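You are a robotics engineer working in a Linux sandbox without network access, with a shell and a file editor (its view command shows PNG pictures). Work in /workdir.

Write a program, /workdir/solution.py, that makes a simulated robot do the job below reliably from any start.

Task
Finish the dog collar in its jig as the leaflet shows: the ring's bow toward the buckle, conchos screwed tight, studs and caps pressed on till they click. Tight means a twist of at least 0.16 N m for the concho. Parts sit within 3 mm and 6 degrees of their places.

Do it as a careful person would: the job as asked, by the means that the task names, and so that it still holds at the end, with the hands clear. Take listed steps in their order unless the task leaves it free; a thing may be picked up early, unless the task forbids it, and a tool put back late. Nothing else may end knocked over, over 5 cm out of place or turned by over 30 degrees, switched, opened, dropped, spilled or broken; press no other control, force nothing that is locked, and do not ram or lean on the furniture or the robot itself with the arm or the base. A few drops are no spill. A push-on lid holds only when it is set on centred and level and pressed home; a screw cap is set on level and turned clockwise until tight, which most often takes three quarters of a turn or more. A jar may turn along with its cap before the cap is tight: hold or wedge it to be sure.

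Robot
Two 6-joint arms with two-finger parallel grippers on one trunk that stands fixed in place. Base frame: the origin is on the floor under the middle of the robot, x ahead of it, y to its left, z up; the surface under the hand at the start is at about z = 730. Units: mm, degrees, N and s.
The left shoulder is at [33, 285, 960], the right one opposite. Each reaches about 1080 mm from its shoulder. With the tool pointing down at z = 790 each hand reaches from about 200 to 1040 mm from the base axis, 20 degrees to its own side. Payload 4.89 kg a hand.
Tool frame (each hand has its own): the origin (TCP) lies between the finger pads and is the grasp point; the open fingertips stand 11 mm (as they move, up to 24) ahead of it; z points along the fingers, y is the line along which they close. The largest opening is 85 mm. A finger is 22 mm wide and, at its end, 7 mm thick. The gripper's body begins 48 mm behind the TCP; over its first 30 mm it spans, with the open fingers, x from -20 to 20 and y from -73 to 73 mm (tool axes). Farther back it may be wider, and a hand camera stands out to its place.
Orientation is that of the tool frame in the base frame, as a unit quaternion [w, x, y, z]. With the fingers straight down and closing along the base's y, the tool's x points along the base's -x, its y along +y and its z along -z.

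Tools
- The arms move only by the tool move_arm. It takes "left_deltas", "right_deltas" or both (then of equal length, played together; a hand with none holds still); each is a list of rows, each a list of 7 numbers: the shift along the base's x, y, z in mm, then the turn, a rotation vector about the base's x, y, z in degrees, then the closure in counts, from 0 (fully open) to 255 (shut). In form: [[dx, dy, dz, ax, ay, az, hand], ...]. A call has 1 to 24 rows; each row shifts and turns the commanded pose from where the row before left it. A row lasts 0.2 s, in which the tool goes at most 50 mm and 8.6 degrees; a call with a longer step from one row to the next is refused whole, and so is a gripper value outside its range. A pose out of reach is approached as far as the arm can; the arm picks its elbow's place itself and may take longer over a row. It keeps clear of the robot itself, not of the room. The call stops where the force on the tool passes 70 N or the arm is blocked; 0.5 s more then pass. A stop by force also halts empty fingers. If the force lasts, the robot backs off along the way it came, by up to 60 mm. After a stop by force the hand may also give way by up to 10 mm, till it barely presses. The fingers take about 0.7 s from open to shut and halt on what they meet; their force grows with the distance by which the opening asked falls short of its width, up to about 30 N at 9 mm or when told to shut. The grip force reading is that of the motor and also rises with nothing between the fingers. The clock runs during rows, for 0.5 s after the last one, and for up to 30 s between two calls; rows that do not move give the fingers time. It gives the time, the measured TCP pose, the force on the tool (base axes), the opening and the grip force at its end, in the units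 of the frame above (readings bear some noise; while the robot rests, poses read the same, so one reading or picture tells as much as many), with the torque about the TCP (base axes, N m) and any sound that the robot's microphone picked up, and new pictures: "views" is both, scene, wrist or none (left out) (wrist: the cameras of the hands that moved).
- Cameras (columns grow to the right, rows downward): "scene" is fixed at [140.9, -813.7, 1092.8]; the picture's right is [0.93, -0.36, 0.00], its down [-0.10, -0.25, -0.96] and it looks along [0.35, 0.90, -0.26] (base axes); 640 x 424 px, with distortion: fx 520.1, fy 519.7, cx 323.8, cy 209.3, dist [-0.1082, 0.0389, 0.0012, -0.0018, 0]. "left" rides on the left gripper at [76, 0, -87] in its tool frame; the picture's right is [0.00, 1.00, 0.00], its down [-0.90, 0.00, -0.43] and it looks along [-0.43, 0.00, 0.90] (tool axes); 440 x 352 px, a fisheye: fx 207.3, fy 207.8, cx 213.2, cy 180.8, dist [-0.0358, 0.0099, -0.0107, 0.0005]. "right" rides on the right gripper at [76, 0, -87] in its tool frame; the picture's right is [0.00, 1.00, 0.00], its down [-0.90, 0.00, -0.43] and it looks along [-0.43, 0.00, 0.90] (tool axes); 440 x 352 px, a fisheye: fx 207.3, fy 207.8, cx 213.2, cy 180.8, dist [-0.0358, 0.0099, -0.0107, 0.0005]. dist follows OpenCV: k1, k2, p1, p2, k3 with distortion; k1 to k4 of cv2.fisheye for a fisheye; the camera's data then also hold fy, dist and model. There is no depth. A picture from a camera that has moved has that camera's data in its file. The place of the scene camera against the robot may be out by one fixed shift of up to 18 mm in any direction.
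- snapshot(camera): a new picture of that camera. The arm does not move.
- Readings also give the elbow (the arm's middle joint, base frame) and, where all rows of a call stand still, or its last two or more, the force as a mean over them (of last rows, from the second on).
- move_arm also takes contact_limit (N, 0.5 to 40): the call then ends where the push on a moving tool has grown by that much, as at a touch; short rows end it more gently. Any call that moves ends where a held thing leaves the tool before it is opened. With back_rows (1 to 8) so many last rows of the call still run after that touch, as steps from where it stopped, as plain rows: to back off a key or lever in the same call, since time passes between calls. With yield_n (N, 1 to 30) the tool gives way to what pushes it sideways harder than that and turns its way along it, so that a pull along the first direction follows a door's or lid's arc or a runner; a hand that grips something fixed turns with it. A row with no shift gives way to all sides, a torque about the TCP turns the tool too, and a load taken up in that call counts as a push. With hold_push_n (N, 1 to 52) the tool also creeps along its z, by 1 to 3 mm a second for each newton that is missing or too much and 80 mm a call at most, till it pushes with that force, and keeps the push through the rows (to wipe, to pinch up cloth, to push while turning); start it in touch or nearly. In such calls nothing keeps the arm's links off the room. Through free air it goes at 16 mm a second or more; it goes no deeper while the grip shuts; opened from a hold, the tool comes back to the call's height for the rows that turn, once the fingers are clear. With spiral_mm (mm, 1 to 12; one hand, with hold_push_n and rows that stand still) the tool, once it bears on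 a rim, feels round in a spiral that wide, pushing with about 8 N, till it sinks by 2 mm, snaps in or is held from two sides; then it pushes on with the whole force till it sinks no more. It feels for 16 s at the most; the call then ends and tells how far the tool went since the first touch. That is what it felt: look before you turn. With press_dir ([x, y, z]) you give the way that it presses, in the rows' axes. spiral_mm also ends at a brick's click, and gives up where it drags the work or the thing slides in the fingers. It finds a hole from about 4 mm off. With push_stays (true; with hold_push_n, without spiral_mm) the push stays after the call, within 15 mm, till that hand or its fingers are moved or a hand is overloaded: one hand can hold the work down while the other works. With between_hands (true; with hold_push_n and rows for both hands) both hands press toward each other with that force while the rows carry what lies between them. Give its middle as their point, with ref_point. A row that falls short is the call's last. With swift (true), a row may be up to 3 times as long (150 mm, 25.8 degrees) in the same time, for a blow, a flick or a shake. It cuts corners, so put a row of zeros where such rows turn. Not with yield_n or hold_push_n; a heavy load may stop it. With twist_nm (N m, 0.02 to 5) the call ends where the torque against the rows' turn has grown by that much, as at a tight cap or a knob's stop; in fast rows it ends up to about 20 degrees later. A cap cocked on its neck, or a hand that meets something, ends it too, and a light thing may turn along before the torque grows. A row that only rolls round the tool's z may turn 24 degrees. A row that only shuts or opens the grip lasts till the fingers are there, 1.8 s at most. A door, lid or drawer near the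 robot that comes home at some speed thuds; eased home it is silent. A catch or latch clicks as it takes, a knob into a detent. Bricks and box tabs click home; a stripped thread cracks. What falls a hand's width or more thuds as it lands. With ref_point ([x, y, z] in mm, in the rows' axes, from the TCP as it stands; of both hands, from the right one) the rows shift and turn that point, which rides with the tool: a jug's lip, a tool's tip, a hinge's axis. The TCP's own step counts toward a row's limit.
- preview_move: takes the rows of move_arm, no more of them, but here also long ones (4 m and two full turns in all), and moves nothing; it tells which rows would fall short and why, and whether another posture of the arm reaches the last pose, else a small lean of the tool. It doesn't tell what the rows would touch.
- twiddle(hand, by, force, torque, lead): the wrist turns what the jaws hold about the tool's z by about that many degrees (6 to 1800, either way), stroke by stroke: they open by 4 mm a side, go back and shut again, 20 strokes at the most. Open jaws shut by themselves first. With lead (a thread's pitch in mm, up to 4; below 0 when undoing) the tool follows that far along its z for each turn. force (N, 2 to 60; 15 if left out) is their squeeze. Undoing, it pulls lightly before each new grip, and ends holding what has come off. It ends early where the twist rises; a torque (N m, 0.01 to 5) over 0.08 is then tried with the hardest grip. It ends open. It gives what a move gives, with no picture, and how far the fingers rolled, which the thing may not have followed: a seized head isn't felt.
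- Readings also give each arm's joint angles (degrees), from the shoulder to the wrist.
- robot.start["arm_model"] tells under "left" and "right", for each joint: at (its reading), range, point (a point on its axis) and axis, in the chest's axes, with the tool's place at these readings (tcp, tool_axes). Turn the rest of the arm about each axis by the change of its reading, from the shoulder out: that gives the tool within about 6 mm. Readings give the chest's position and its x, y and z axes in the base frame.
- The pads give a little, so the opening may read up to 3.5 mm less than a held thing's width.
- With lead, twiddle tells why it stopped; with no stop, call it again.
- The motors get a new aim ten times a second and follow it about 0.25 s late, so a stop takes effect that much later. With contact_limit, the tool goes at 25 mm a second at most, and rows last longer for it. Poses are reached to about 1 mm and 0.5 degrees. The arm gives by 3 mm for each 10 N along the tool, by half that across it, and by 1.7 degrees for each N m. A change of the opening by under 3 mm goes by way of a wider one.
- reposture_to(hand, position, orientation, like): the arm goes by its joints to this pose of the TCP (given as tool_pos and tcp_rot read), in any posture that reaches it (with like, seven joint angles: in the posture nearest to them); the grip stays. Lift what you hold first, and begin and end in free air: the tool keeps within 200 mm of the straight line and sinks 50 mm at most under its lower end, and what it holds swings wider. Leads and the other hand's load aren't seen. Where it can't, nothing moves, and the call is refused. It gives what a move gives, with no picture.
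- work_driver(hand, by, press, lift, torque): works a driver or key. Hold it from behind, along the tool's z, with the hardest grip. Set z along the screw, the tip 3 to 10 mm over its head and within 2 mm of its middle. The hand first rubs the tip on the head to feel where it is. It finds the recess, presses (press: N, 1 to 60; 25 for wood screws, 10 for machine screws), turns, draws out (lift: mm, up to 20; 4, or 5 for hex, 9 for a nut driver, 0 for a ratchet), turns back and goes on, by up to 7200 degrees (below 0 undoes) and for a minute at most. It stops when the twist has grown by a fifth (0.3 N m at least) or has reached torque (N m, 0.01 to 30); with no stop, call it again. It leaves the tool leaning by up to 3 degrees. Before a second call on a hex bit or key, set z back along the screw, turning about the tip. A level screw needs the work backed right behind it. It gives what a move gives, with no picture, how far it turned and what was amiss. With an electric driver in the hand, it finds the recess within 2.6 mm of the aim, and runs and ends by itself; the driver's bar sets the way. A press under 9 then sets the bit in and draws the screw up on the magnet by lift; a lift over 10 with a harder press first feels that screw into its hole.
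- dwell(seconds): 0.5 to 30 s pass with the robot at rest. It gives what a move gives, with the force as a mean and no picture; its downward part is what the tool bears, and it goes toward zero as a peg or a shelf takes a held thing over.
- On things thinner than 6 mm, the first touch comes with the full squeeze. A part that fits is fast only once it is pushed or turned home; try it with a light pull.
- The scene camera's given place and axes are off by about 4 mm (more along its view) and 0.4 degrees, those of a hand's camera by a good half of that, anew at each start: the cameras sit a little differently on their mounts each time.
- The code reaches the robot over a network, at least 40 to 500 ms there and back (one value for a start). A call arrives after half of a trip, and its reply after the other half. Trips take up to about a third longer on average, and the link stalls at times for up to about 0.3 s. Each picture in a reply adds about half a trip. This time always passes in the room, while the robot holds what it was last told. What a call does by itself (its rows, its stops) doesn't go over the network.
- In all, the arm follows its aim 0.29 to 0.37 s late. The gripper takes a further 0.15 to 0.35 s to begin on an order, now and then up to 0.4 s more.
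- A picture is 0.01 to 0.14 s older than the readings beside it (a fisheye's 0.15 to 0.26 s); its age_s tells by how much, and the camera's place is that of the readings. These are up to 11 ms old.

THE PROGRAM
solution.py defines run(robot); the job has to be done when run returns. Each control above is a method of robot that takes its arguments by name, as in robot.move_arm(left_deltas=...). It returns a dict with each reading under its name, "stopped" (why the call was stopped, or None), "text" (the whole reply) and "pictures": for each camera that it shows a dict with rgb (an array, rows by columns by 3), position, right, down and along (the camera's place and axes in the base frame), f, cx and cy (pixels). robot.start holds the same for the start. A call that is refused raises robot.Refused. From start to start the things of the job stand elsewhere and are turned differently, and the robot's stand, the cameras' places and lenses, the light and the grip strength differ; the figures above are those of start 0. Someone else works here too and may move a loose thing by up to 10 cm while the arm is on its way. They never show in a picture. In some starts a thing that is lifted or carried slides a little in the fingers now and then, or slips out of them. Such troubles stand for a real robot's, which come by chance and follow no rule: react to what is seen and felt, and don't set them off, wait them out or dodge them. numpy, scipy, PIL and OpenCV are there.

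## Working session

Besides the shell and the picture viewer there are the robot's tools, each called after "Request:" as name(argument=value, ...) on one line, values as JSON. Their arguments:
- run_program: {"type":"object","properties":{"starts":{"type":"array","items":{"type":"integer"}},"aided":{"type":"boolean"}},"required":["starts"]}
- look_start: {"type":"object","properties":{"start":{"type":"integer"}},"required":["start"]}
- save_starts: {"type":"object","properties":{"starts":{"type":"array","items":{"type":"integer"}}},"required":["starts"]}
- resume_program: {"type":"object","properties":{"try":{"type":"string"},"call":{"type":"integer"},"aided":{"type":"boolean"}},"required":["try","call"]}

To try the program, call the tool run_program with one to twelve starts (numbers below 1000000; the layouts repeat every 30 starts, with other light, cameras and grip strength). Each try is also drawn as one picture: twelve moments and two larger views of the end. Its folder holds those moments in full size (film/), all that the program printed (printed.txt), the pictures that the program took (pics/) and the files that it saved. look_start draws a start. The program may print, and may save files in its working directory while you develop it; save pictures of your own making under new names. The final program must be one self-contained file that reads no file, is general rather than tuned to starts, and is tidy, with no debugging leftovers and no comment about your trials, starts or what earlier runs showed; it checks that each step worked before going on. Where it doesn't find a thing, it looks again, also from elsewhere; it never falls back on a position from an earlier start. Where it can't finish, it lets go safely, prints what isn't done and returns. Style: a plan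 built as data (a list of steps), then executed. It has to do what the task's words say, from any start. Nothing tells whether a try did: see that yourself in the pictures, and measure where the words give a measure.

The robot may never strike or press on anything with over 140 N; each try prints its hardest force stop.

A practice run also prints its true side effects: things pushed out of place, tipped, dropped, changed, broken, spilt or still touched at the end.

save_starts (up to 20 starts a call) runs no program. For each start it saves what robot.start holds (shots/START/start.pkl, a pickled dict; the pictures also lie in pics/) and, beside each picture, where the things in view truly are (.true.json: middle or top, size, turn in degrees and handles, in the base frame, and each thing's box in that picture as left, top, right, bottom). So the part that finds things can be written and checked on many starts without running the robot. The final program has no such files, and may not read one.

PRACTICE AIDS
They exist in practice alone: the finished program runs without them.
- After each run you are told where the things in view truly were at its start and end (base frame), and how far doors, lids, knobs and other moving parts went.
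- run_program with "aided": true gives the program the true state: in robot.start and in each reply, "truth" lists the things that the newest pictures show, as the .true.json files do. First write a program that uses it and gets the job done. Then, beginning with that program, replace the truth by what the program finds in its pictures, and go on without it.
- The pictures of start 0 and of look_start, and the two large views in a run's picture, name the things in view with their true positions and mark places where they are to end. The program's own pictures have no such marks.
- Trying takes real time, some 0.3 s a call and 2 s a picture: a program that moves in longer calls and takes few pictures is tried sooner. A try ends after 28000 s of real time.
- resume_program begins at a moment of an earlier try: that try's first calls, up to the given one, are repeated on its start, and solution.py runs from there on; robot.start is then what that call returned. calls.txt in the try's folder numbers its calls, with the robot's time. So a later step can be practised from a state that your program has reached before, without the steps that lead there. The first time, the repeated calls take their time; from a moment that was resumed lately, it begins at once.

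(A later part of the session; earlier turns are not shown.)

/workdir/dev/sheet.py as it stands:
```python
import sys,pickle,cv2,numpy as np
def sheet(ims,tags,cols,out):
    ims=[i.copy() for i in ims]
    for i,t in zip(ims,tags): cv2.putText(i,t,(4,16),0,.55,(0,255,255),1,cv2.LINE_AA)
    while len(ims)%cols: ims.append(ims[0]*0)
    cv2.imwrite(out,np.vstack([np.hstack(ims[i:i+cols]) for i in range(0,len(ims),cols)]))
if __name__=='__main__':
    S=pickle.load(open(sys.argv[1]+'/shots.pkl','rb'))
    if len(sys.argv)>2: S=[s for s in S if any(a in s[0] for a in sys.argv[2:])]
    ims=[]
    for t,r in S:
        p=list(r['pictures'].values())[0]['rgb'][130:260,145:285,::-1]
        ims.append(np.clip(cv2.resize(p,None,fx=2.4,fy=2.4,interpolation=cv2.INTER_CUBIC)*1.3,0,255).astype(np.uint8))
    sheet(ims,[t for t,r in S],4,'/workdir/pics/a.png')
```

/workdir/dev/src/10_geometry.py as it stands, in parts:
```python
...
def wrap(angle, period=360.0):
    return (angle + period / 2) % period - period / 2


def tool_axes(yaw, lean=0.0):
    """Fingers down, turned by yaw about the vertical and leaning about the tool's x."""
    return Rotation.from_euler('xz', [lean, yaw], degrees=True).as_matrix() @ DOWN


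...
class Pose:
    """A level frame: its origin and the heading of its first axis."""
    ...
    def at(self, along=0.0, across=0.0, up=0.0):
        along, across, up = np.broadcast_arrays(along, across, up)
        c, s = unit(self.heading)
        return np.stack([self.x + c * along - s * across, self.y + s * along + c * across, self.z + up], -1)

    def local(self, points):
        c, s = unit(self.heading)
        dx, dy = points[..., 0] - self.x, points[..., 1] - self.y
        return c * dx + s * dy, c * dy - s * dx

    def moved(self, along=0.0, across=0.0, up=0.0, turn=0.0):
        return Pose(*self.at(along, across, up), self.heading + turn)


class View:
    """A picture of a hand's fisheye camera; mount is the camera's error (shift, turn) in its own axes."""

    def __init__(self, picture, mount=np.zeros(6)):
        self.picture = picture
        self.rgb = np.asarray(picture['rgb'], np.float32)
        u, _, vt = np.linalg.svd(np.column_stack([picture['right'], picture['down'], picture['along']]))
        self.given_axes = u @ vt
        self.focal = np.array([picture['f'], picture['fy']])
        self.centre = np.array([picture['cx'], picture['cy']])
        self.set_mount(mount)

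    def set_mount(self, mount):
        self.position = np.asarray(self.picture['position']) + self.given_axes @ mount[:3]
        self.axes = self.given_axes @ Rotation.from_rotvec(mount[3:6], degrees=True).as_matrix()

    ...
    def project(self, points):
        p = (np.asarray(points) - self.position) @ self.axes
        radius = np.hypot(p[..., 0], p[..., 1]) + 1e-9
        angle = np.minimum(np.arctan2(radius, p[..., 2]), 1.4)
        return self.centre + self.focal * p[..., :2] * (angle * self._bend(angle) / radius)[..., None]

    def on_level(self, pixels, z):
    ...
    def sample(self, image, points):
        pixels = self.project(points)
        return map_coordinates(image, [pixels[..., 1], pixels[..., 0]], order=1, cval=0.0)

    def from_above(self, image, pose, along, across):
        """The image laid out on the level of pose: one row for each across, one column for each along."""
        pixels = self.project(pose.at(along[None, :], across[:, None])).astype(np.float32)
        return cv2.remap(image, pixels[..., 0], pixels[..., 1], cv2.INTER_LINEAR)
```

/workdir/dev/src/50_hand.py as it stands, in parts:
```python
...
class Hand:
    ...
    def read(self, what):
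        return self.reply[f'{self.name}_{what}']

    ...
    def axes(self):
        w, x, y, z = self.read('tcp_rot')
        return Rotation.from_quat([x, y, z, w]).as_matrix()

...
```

View /workdir/pics/a.png

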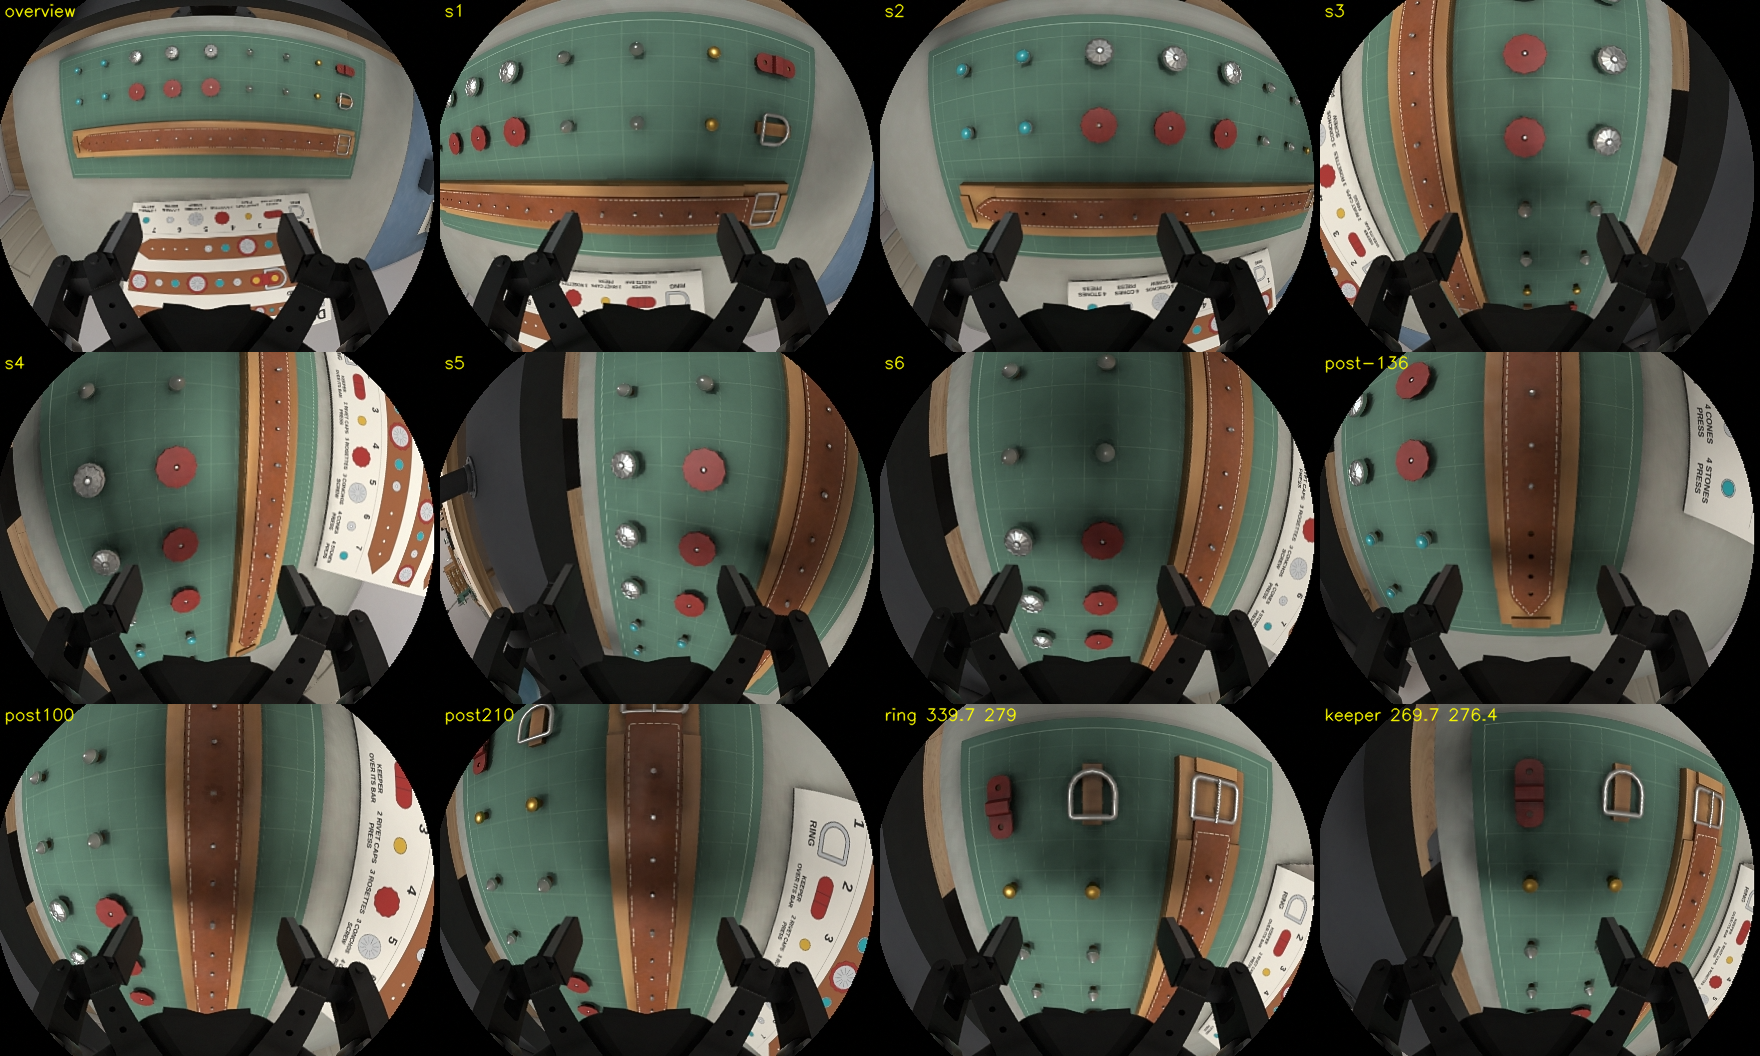

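```bash
cd /workdir; cat > dev/data.py <<'E'
import sys,pickle,glob,re,numpy as np,cv2
sys.path.insert(0,'/workdir/dev')
from sheet import sheet
np.set_printoptions(suppress=True,linewidth=200,precision=2)
def load(upto='5'):
    g={}
    for f in sorted(glob.glob('/workdir/dev/src/*.py')):
        if f.split('/')[-1]<upto: exec(compile(open(f).read(),f,'exec'),sys.modules['__main__'].__dict__)
def sets():
    for f in sorted(glob.glob('/workdir/runs/01[56]_start*/shots.pkl')):
        n=int(re.search(r'start(\d+)',f).group(1)); D,S=pickle.load(open(f,'rb'))
        if n==37: D=np.array([0,50.])
        yield n,D,S
E
cat > dev/c1.py <<'E'
from data import *
load('2')
pts=dict(mat=(305,100,745),mat2=(305,-180,745),leather=(440,-20,761),jig=(462,0,761),ros=(349,-3.6,755),cap=(339.7,206.4,759),cone=(339.7,136.4,760),concho=(275,-3.6,761),stone=(339.7,-213.6,762),keeper=(269.7,276.4,760),table=(545,-250,730))
for n,D,S in sets():
    out=[]
    for k,p in pts.items():
        t,pic=S[1] if p[1]>0 else S[2]
        v=View(pic); L=np.log(cv2.GaussianBlur(v.rgb,(0,0),1)+6)
        P=np.array([p])+[*D,0]
        r,g,b=[v.sample(L[...,i],P)[0] for i in range(3)]
        if k=='mat': m=(r-g,b-g); out.append('mat %3d %5.2f %5.2f'%(np.exp(g),*m))
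        else: out.append('%s %3d %5.2f %5.2f'%(k[:4],np.exp(g),r-g-m[0],b-g-m[1]))
    print('%2d'%n,'|'.join(out))
E
cd dev; python3 c1.py
cat > v5.py <<'E'
from data import *
X=list(sets())
i=int(sys.argv[1])
sheet([S[i][1]['rgb'][...,::-1] for n,D,S in X],['%d %s'%(n,S[i][0]) for n,D,S in X],4,'/workdir/pics/a.png')
E
python3 v5.py 0
```

```text
 0 mat 161 -0.24 -0.14|mat2 148  0.01  0.00|leat  74  0.79 -0.23|jig 109  0.58 -0.23|ros  65  1.10  0.08|cap 140  0.51 -0.63|cone 144  0.26  0.06|conc 174  0.29  0.11|ston 196 -0.48  0.16|keep  71  1.01  0.07|tabl 173  0.28  0.06
21 mat 136 -0.29 -0.06|mat2 121  0.00 -0.00|leat  65  0.80 -0.27|jig  97  0.58 -0.24|ros  52  1.12  0.07|cap 129  0.52 -0.62|cone 110  0.26  0.05|conc 143  0.31  0.10|ston 153 -0.50  0.15|keep  55  1.06  0.08|tabl 148  0.28  0.06
 9 mat 116 -0.26 -0.10|mat2 117  0.01  0.01|leat  56  0.81 -0.24|jig  87  0.45 -0.15|ros  52  1.13  0.04|cap  88  0.49 -0.58|cone  96  0.20  0.06|conc 133  0.28  0.12|ston 152 -0.50  0.16|keep  47  1.07  0.09|tabl 137  0.30  0.06
31 mat 129 -0.28 -0.14|mat2 117  0.01 -0.00|leat  60  0.80 -0.28|jig  90  0.58 -0.25|ros  54  1.13  0.04|cap  87  0.52 -0.66|cone  93  0.23  0.05|conc 131  0.30  0.10|ston 158 -0.45  0.16|keep  55  1.10  0.09|tabl 143  0.29  0.06
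32 mat 108 -0.31 -0.00|mat2 115  0.01  0.00|leat  56  0.79 -0.24|jig  81  0.56 -0.24|ros  53  1.13  0.05|cap  67  0.38 -0.37|cone  74  0.24  0.01|conc 122  0.29  0.10|ston 153 -0.42  0.15|keep  43  1.07  0.09|tabl 135  0.30  0.06
33 mat 132 -0.28 -0.04|mat2 121  0.01  0.00|leat  57  0.82 -0.26|jig  84  0.53 -0.19|ros  53  1.14  0.05|cap 102  0.55 -0.64|cone 100  0.23  0.02|conc 128  0.31  0.09|ston 150 -0.52  0.15|keep  56  1.09  0.08|tabl 135  0.30  0.06
34 mat 114 -0.26 -0.09|mat2 100  0.00 -0.01|leat  50  0.81 -0.27|jig  70  0.57 -0.22|ros  46  1.13  0.07|cap 100  0.52 -0.63|cone  94  0.23  0.05|conc 120  0.29  0.09|ston 126 -0.48  0.15|keep  51  1.06  0.05|tabl 115  0.28  0.05
35 mat 103 -0.23 -0.13|mat2 109  0.03  0.00|leat  53  0.82 -0.25|jig  82  0.35 -0.10|ros  49  1.11  0.04|cap  71  0.53 -0.64|cone  88  0.22  0.06|conc 112  0.29  0.13|ston 160 -0.38  0.17|keep  39  1.08  0.11|tabl 133  0.32  0.06
37 mat 124 -0.28 -0.13|mat2 120  0.01  0.00|leat  60  0.81 -0.27|jig  86  0.62 -0.29|ros  58  1.07  0.07|cap 138  0.49 -0.55|cone  96  0.27  0.01|conc 157  0.29  0.10|ston 138 -0.58  0.15|keep  57  1.03  0.08|tabl 123  0.31  0.06
40 mat 156 -0.30 -0.11|mat2 134  0.01  0.01|leat  66  0.81 -0.26|jig 101  0.56 -0.20|ros  59  1.11  0.06|cap 112  0.47 -0.46|cone 115  0.23  0.06|conc 146  0.30  0.12|ston 167 -0.43  0.16|keep  62  1.06  0.10|tabl 156  0.30  0.07
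43 mat 100 -0.18 -0.16|mat2  97  0.00 -0.00|leat  52  0.81 -0.29|jig  88  0.41 -0.14|ros  40  1.13  0.06|cap  98  0.51 -0.58|cone 105  0.21  0.10|conc 108  0.28  0.11|ston 141 -0.42  0.17|keep  38  1.07  0.09|tabl 127  0.29  0.06
44 mat 109 -0.26 -0.09|mat2 101  0.01  0.00|leat  50  0.81 -0.26|jig  78  0.49 -0.20|ros  45  1.14  0.06|cap  76  0.48 -0.57|cone  84  0.21  0.07|conc 109  0.27  0.12|ston 167 -0.20  0.15|keep  44  1.07  0.10|tabl 128  0.30  0.06
56 mat 124 -0.27 -0.08|mat2 118  0.01  0.00|leat  57  0.81 -0.25|jig  82  0.57 -0.22|ros  53  1.13  0.05|cap  98  0.50 -0.62|cone  99  0.23  0.07|conc 138  0.30  0.11|ston 157 -0.48  0.16|keep  52  1.10  0.10|tabl 135  0.29  0.07
58 mat 114 -0.27 -0.08|mat2 107  0.01 -0.00|leat  54  0.80 -0.26|jig  82  0.47 -0.16|ros  49  1.12  0.04|cap  91  0.52 -0.63|cone 106  0.27  0.06|conc 121  0.30  0.10|ston 162 -0.28  0.15|keep  47  1.09  0.08|tabl 131  0.30  0.06
59 mat 116 -0.25 -0.12|mat2 110  0.00  0.00|leat  51  0.81 -0.27|jig  74  0.60 -0.25|ros  48  1.12  0.06|cap 114  0.49 -0.58|cone  88  0.22  0.07|conc 123  0.29  0.10|ston 170 -0.25  0.16|keep  47  1.09  0.10|tabl 123  0.26  0.05
```

View /workdir/pics/a.png

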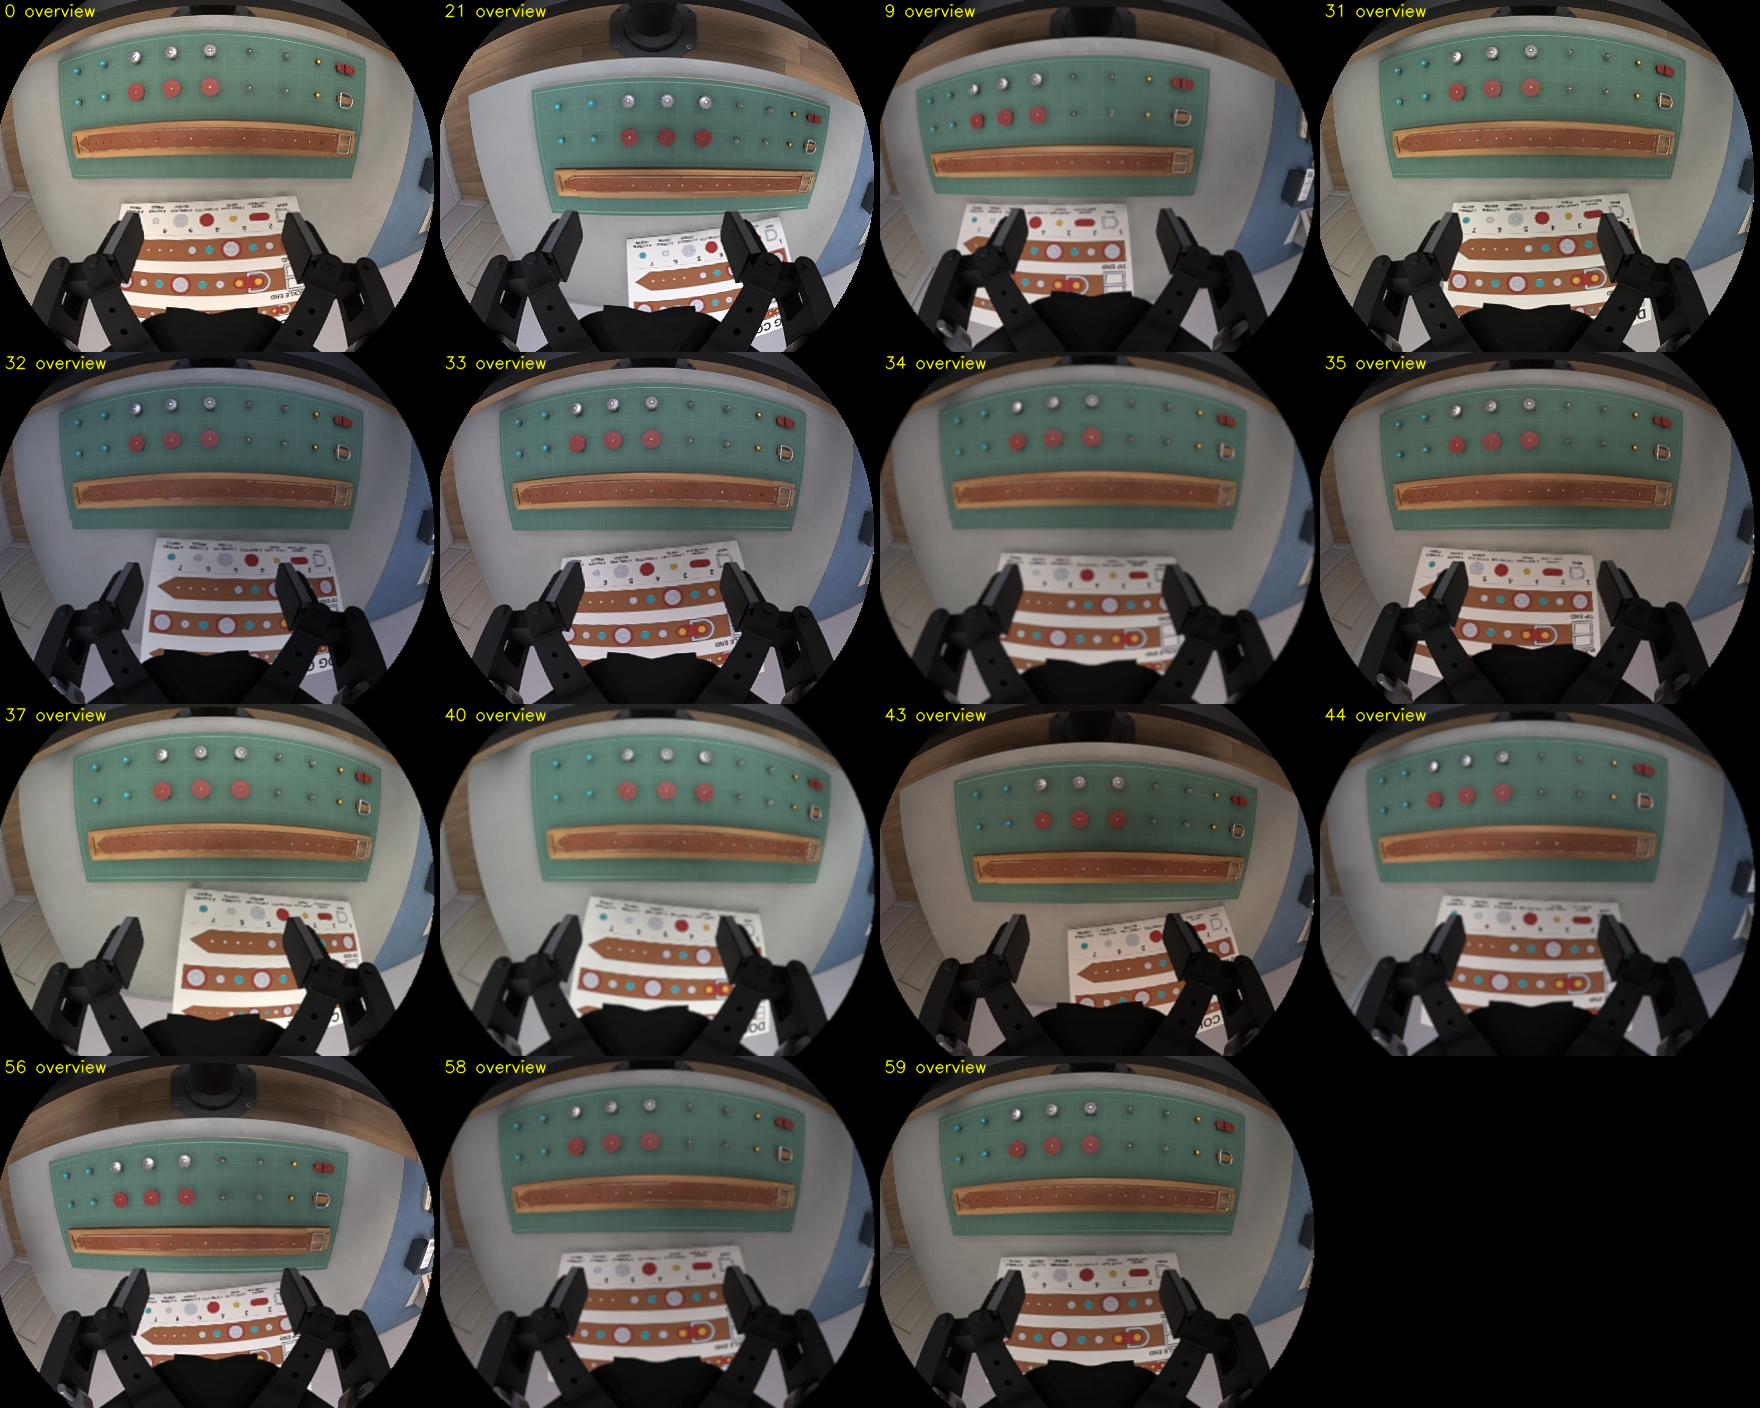

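```bash
cd /workdir/dev; python3 - <<'E'
import re
s=open('src/10_geometry.py').read()
s=s.replace('''        self.picture = picture
        self.rgb = np.asarray(picture['rgb'], np.float32)
''','''        self.picture = picture
        log = np.log(np.asarray(picture['rgb'], np.float32) + 6)
        self.light = log[..., 1]
        red, blue = log[..., 0] - self.light, log[..., 2] - self.light
        self.lit = (blur(log.max(-1), 1) > np.log(36)).astype(np.float32)
        green = (blur(red + blue, 1.5) < -0.2) & (blur(red, 1.5) < -0.1) & (self.light > np.log(45))
        tint = [np.median(c[green]) for c in (red, blue)] if green.sum() > 500 else [-0.27, -0.1]
        self.red, self.blue = red - np.float32(tint[0]), blue - np.float32(tint[1])
        self.mat = (np.hypot(blur(self.red, 1), blur(self.blue, 1)) < 0.1) * self.lit
''')
s=s.replace('''    """A picture of a hand's fisheye camera; mount is the camera's error (shift, turn) in its own axes."""
''','''    """A picture of a hand's fisheye camera; mount is the camera's error (shift, turn) in its own axes.

    Colours are log ratios to green, counted from the mat's colour, so that light and cast drop out.
    """
''')
s=s.replace('''def tool_axes(''','''def blur(image, sigma):
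    return cv2.GaussianBlur(image, (0, 0), sigma)


def span(low, high, step):
    return np.arange(low, high + step / 2, step)


def tool_axes(''')
open('src/10_geometry.py','w').write(s)
E
cat > src/20_mat.py <<'E'

# ---------------------------------------------------------------- the mat, and the cameras' mounts

GRID_PITCH = 25.0


def largest_box(mask, pose, along, across):
    """The rectangle round the largest patch of a mask: its pose (long side first), length and width."""
    contours = cv2.findContours(mask.astype(np.uint8), cv2.RETR_EXTERNAL, cv2.CHAIN_APPROX_SIMPLE)[0]
    if not contours:
        return None, 0.0, 0.0
    (column, row), size, turn = cv2.minAreaRect(max(contours, key=cv2.contourArea))
    step = along[1] - along[0]
    turn = wrap(turn + (0 if size[0] > size[1] else 90), 180)
    return pose.moved(along[0] + column * step, across[0] + row * step, turn=turn), max(size) * step, min(size) * step


def find_mat(view):
    """The mat's rough pose and the half lengths of its sides, from a picture of the whole bench."""
    level, along, across = Pose(450, 0, MAT_TOP, 90), span(-700, 700, 2), span(-450, 350, 2)
    mask = (view.from_above(view.mat, level, along, across) > 0.5).astype(np.uint8)
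    mask = cv2.morphologyEx(mask, cv2.MORPH_OPEN, np.ones((3, 3)))
    mat, length, width = largest_box(cv2.morphologyEx(mask, cv2.MORPH_CLOSE, np.ones((15, 15))), level, along, across)
    return mat if abs(length - MAT_SIZE[0]) < 40 and abs(width - MAT_SIZE[1]) < 30 else None


def grid_marks(view, mat):
    """Points on the mat's grid lines, as rows of pixel column, pixel row and the axis that the line crosses."""
    ridge = view.light - blur(view.light, 2.5)
    clear = cv2.erode(view.mat, np.ones((5, 5)))
    marks = []
    for axis in (0, 1):
        frame = mat.moved(turn=90 * axis)
        middle = frame.local(view.position)
        half = MAT_SIZE / 2 - 18 if axis == 0 else MAT_SIZE[::-1] / 2 - 18
        along, across = (span(max(-h, m - 170), min(h, m + 170), step) for h, m, step in zip(half, middle, (0.25, 1.0)))
        if min(len(along), len(across)) < 20:
            continue
        strips = len(across) // 20
        flat = [view.from_above(image, frame, along, across[:strips * 20]).reshape(strips, 20, -1) for image in (ridge, clear)]
        profile, seen = gaussian_filter1d(flat[0].mean(1), 1.5), flat[1].min(1) > 0.9
        peak = (profile == maximum_filter1d(profile, 81)) & (profile > 0.008) & (minimum_filter1d(seen, 13, mode='constant') > 0)
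        for strip, k in zip(*np.nonzero(peak)):
            before, top, after = profile[strip, k - 1:k + 2]
            place = along[k] + 0.125 * (before - after) / (before - 2 * top + after - 1e-9)
            marks.append([*view.project(frame.at(place, across[strip * 20] + 9.5)), axis])
    return np.array(marks).reshape(-1, 3)


def calibrate(views, mat):
    """The mount under which the grid looks the same in all the views, the mat's height, and the scatter left."""
    marks = [grid_marks(view, mat) for view in views]
    if min(map(len, marks)) < 20:
        return None, None, np.inf
    axis = np.concatenate(marks)[:, 2].astype(int)

    def places(x):
        grid = Pose(mat.x, mat.y, x[6], x[7])
        for view in views:
            view.set_mount(x[:6])
        along, across = grid.local(np.concatenate([v.on_level(m[:, :2], grid.z) for v, m in zip(views, marks)]))
        return np.where(axis == 0, along, across)

    def misfit(x):
        return np.append(wrap(places(x) - x[8:10][axis], x[10:12][axis]), [*x[:3] / 30, *x[3:6] / 3])

    x = np.array([0, 0, 0, 0, 0, 0, mat.z, mat.heading, 0, 0, GRID_PITCH, GRID_PITCH])
    phase = np.exp(2j * np.pi * places(x) / GRID_PITCH)
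    x[8:10] = [np.angle(phase[axis == a].sum()) * GRID_PITCH / (2 * np.pi) for a in (0, 1)]
    for scale in (3.0, 1.0, 0.25):
        x = least_squares(misfit, x, loss='cauchy', f_scale=scale, x_scale=[1, 1, 1, .3, .3, .3, 1, .3, 1, 1, .1, .1]).x
    return x[:6], x[6], float(np.median(np.abs(misfit(x))))
E
cat > src/05_head.py <<'E'
from dataclasses import dataclass

import cv2
import numpy as np
from scipy.ndimage import gaussian_filter1d, map_coordinates, maximum_filter1d, minimum_filter1d
from scipy.optimize import least_squares, minimize
from scipy.spatial.transform import Rotation

MAT_TOP = 745.0
MAT_SIZE = np.array([700.0, 300.0])
E
sed -i '1,7d' src/10_geometry.py; head -5 src/10_geometry.py
cat > c2.py <<'E'
from data import *
import time
load('3')
C={}
for n,D,S in sets():
    mat=find_mat(View(S[0][1]))
    t=time.time()
    V=[View(p) for t_,p in S[1:7]]
    m,z,e=calibrate(V,mat); t=time.time()-t
    V2=[View(p) for t_,p in S[1:]]
    m2,z2,e2=calibrate(V2,mat)
    C[n]=(m,z,mat,m2,z2)
    print(n,np.round([mat.x-D[0],mat.y-D[1],mat.heading],1),m,'z %.2f e %.2f'%(z,e),'| all',m2-m,'%.2f %.2f'%(z2,e2),[len(grid_marks(v,mat)) for v in V],'%.1f'%t)
pickle.dump({n:(c[0],c[1],(c[2].x,c[2].y,c[2].z,c[2].heading),c[3],c[4]) for n,c in C.items()},open('cal.pkl','wb'))
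E
python3 c2.py
```

```text
# ---------------------------------------------------------------- geometry

DOWN = np.diag([-1.0, 1.0, -1.0])

0 [372.  -6.  90.] [ 1.28  0.56  3.59  0.   -0.22  0.13] z 744.83 e 0.20 | all [ 0.04 -0.09  0.13 -0.03  0.01 -0.09] 745.01 0.21 [125, 123, 113, 83, 98, 110] 3.2
21 [372.  -5.  90.] [ 1.6   0.86  3.65 -0.13 -0.1   0.1 ] z 744.67 e 0.20 | all [ 0.4  -0.39  0.03 -0.08 -0.06 -0.16] 744.76 0.19 [139, 121, 114, 84, 91, 110] 2.5
9 [374.  -2.  90.] [ 0.97  1.49 -6.86  0.07  0.04 -0.  ] z 744.59 e 0.25 | all [ 0.11 -0.97  0.04 -0.21  0.   -0.02] 744.58 0.21 [126, 110, 99, 75, 101, 113] 2.6
31 [373.  -7.  90.] [ 2.81 -0.44  0.35 -0.07 -0.02 -0.24] z 744.51 e 0.21 | all [-0.27 -0.01  0.24  0.02  0.04  0.08] 744.80 0.18 [132, 129, 120, 85, 99, 116] 2.2
32 [374. -10.  90.] [ 2.83  0.23 -2.75 -0.07  0.19 -0.11] z 744.64 e 0.22 | all [-0.06  0.02  0.11 -0.01  0.    0.04] 744.73 0.20 [132, 104, 100, 82, 100, 111] 2.4
33 [373.  -7.  90.] [ 1.01  2.2   0.93  0.42  0.08 -0.14] z 744.23 e 0.20 | all [-0.11 -0.18  0.15 -0.06  0.03 -0.07] 744.71 0.18 [143, 119, 107, 84, 98, 113] 2.5
34 [371.  -4.  90.] [ 1.17  0.73  3.67 -0.05 -0.06 -0.02] z 744.88 e 0.23 | all [ 0.06 -0.84 -0.2  -0.26 -0.   -0.04] 745.13 0.21 [111, 111, 87, 68, 85, 98] 2.5
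35 [374.9  -5.1  90.4] [ 1.14  1.09 -6.13  0.03 -0.09  0.23] z 744.32 e 0.19 | all [ 0.15 -0.35  0.15 -0.09 -0.03 -0.04] 744.54 0.18 [124, 115, 109, 73, 101, 107] 2.5
37 [373.  -6.  90.] [ 0.8  -0.01  5.03 -0.04 -0.02  0.05] z 744.45 e 0.19 | all [-0.12 -0.29  0.06 -0.07  0.04 -0.03] 744.60 0.17 [165, 144, 112, 91, 97, 104] 2.4
40 [373.2  -8.3  89.8] [ 3.19  0.29 -0.96 -0.04 -0.03 -0.33] z 744.27 e 0.20 | all [-0.15 -0.17  0.27 -0.02  0.03  0.03] 744.53 0.18 [117, 113, 89, 74, 96, 109] 2.6
43 [374. -10.  90.] [-1.97  0.97 -1.38 -0.1   0.2   0.24] z 744.83 e 0.21 | all [-0.07  0.15  0.08  0.03  0.03 -0.03] 744.81 0.18 [134, 118, 118, 74, 97, 102] 2.5
44 [376.  -8.  90.] [ 1.37  0.94 -3.49  0.21  0.12  0.09] z 744.70 e 0.19 | all [-0.39  0.01  0.07  0.02  0.11 -0.04] 744.92 0.20 [114, 108, 94, 70, 85, 103] 2.2
56 [376.4  -4.7  90.2] [-0.22 -0.06 -3.93  0.31 -0.11  0.18] z 744.52 e 0.19 | all [ 0.12 -0.22  0.12 -0.06 -0.05 -0.01] 744.63 0.16 [137, 115, 114, 75, 101, 104] 2.3
58 [373.  -6.  90.] [-0.61  0.61 -0.27 -0.24  0.02  0.19] z 744.79 e 0.22 | all [-0.15 -0.02  0.09  0.02  0.04  0.02] 744.96 0.20 [125, 115, 110, 73, 97, 96] 2.3
59 [375.8  -4.5  90.3] [ 1.81 -0.57 -0.69  0.14 -0.16  0.07] z 744.75 e 0.17 | all [-0.17 -0.15  0.29 -0.03  0.01  0.05] 744.99 0.17 [127, 107, 102, 85, 93, 111] 2.3
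```

```bash
cd /workdir/dev; cat > v6.py <<'E'
from data import *
load('3')
C=pickle.load(open('cal.pkl','rb'))
rows=[]
for n,D,S in sets():
    if n not in (0,32,34,40,43,44): continue
    r=[];r2=[]
    for t,p in S[8:]:
        v=View(p,C[n][0])
        if t.startswith('post'): P=Pose(434.3+D[0],-3.6+D[1]+float(t[4:]),764,90)
        else: P=Pose(*map(float,t.split()[1:]),756,90)
        if t.startswith(('post0','cap 339','cone 339')): continue
        g=span(-28,28,.32)
        r.append(np.clip(v.from_above(p['rgb'],P,g,-g)[...,::-1]*1.5,0,255).astype(np.uint8))
        f=v.from_above(v.red,P,g,-g); 
        f=(f-.3)*450 if t.startswith('post') else 40+f*(500 if t[:4] in('cone','conc','ring') else 200)+(100 if t[:4]=='ston' else 0)
        r2.append(np.repeat(np.clip(f,0,255).astype(np.uint8)[...,None],3,2))
    rows+=[np.hstack(r),np.hstack(r2)]
cv2.imwrite('/workdir/pics/a.png',np.vstack(rows[:8]))
E
python3 v6.py
```

```text
(no output)
```

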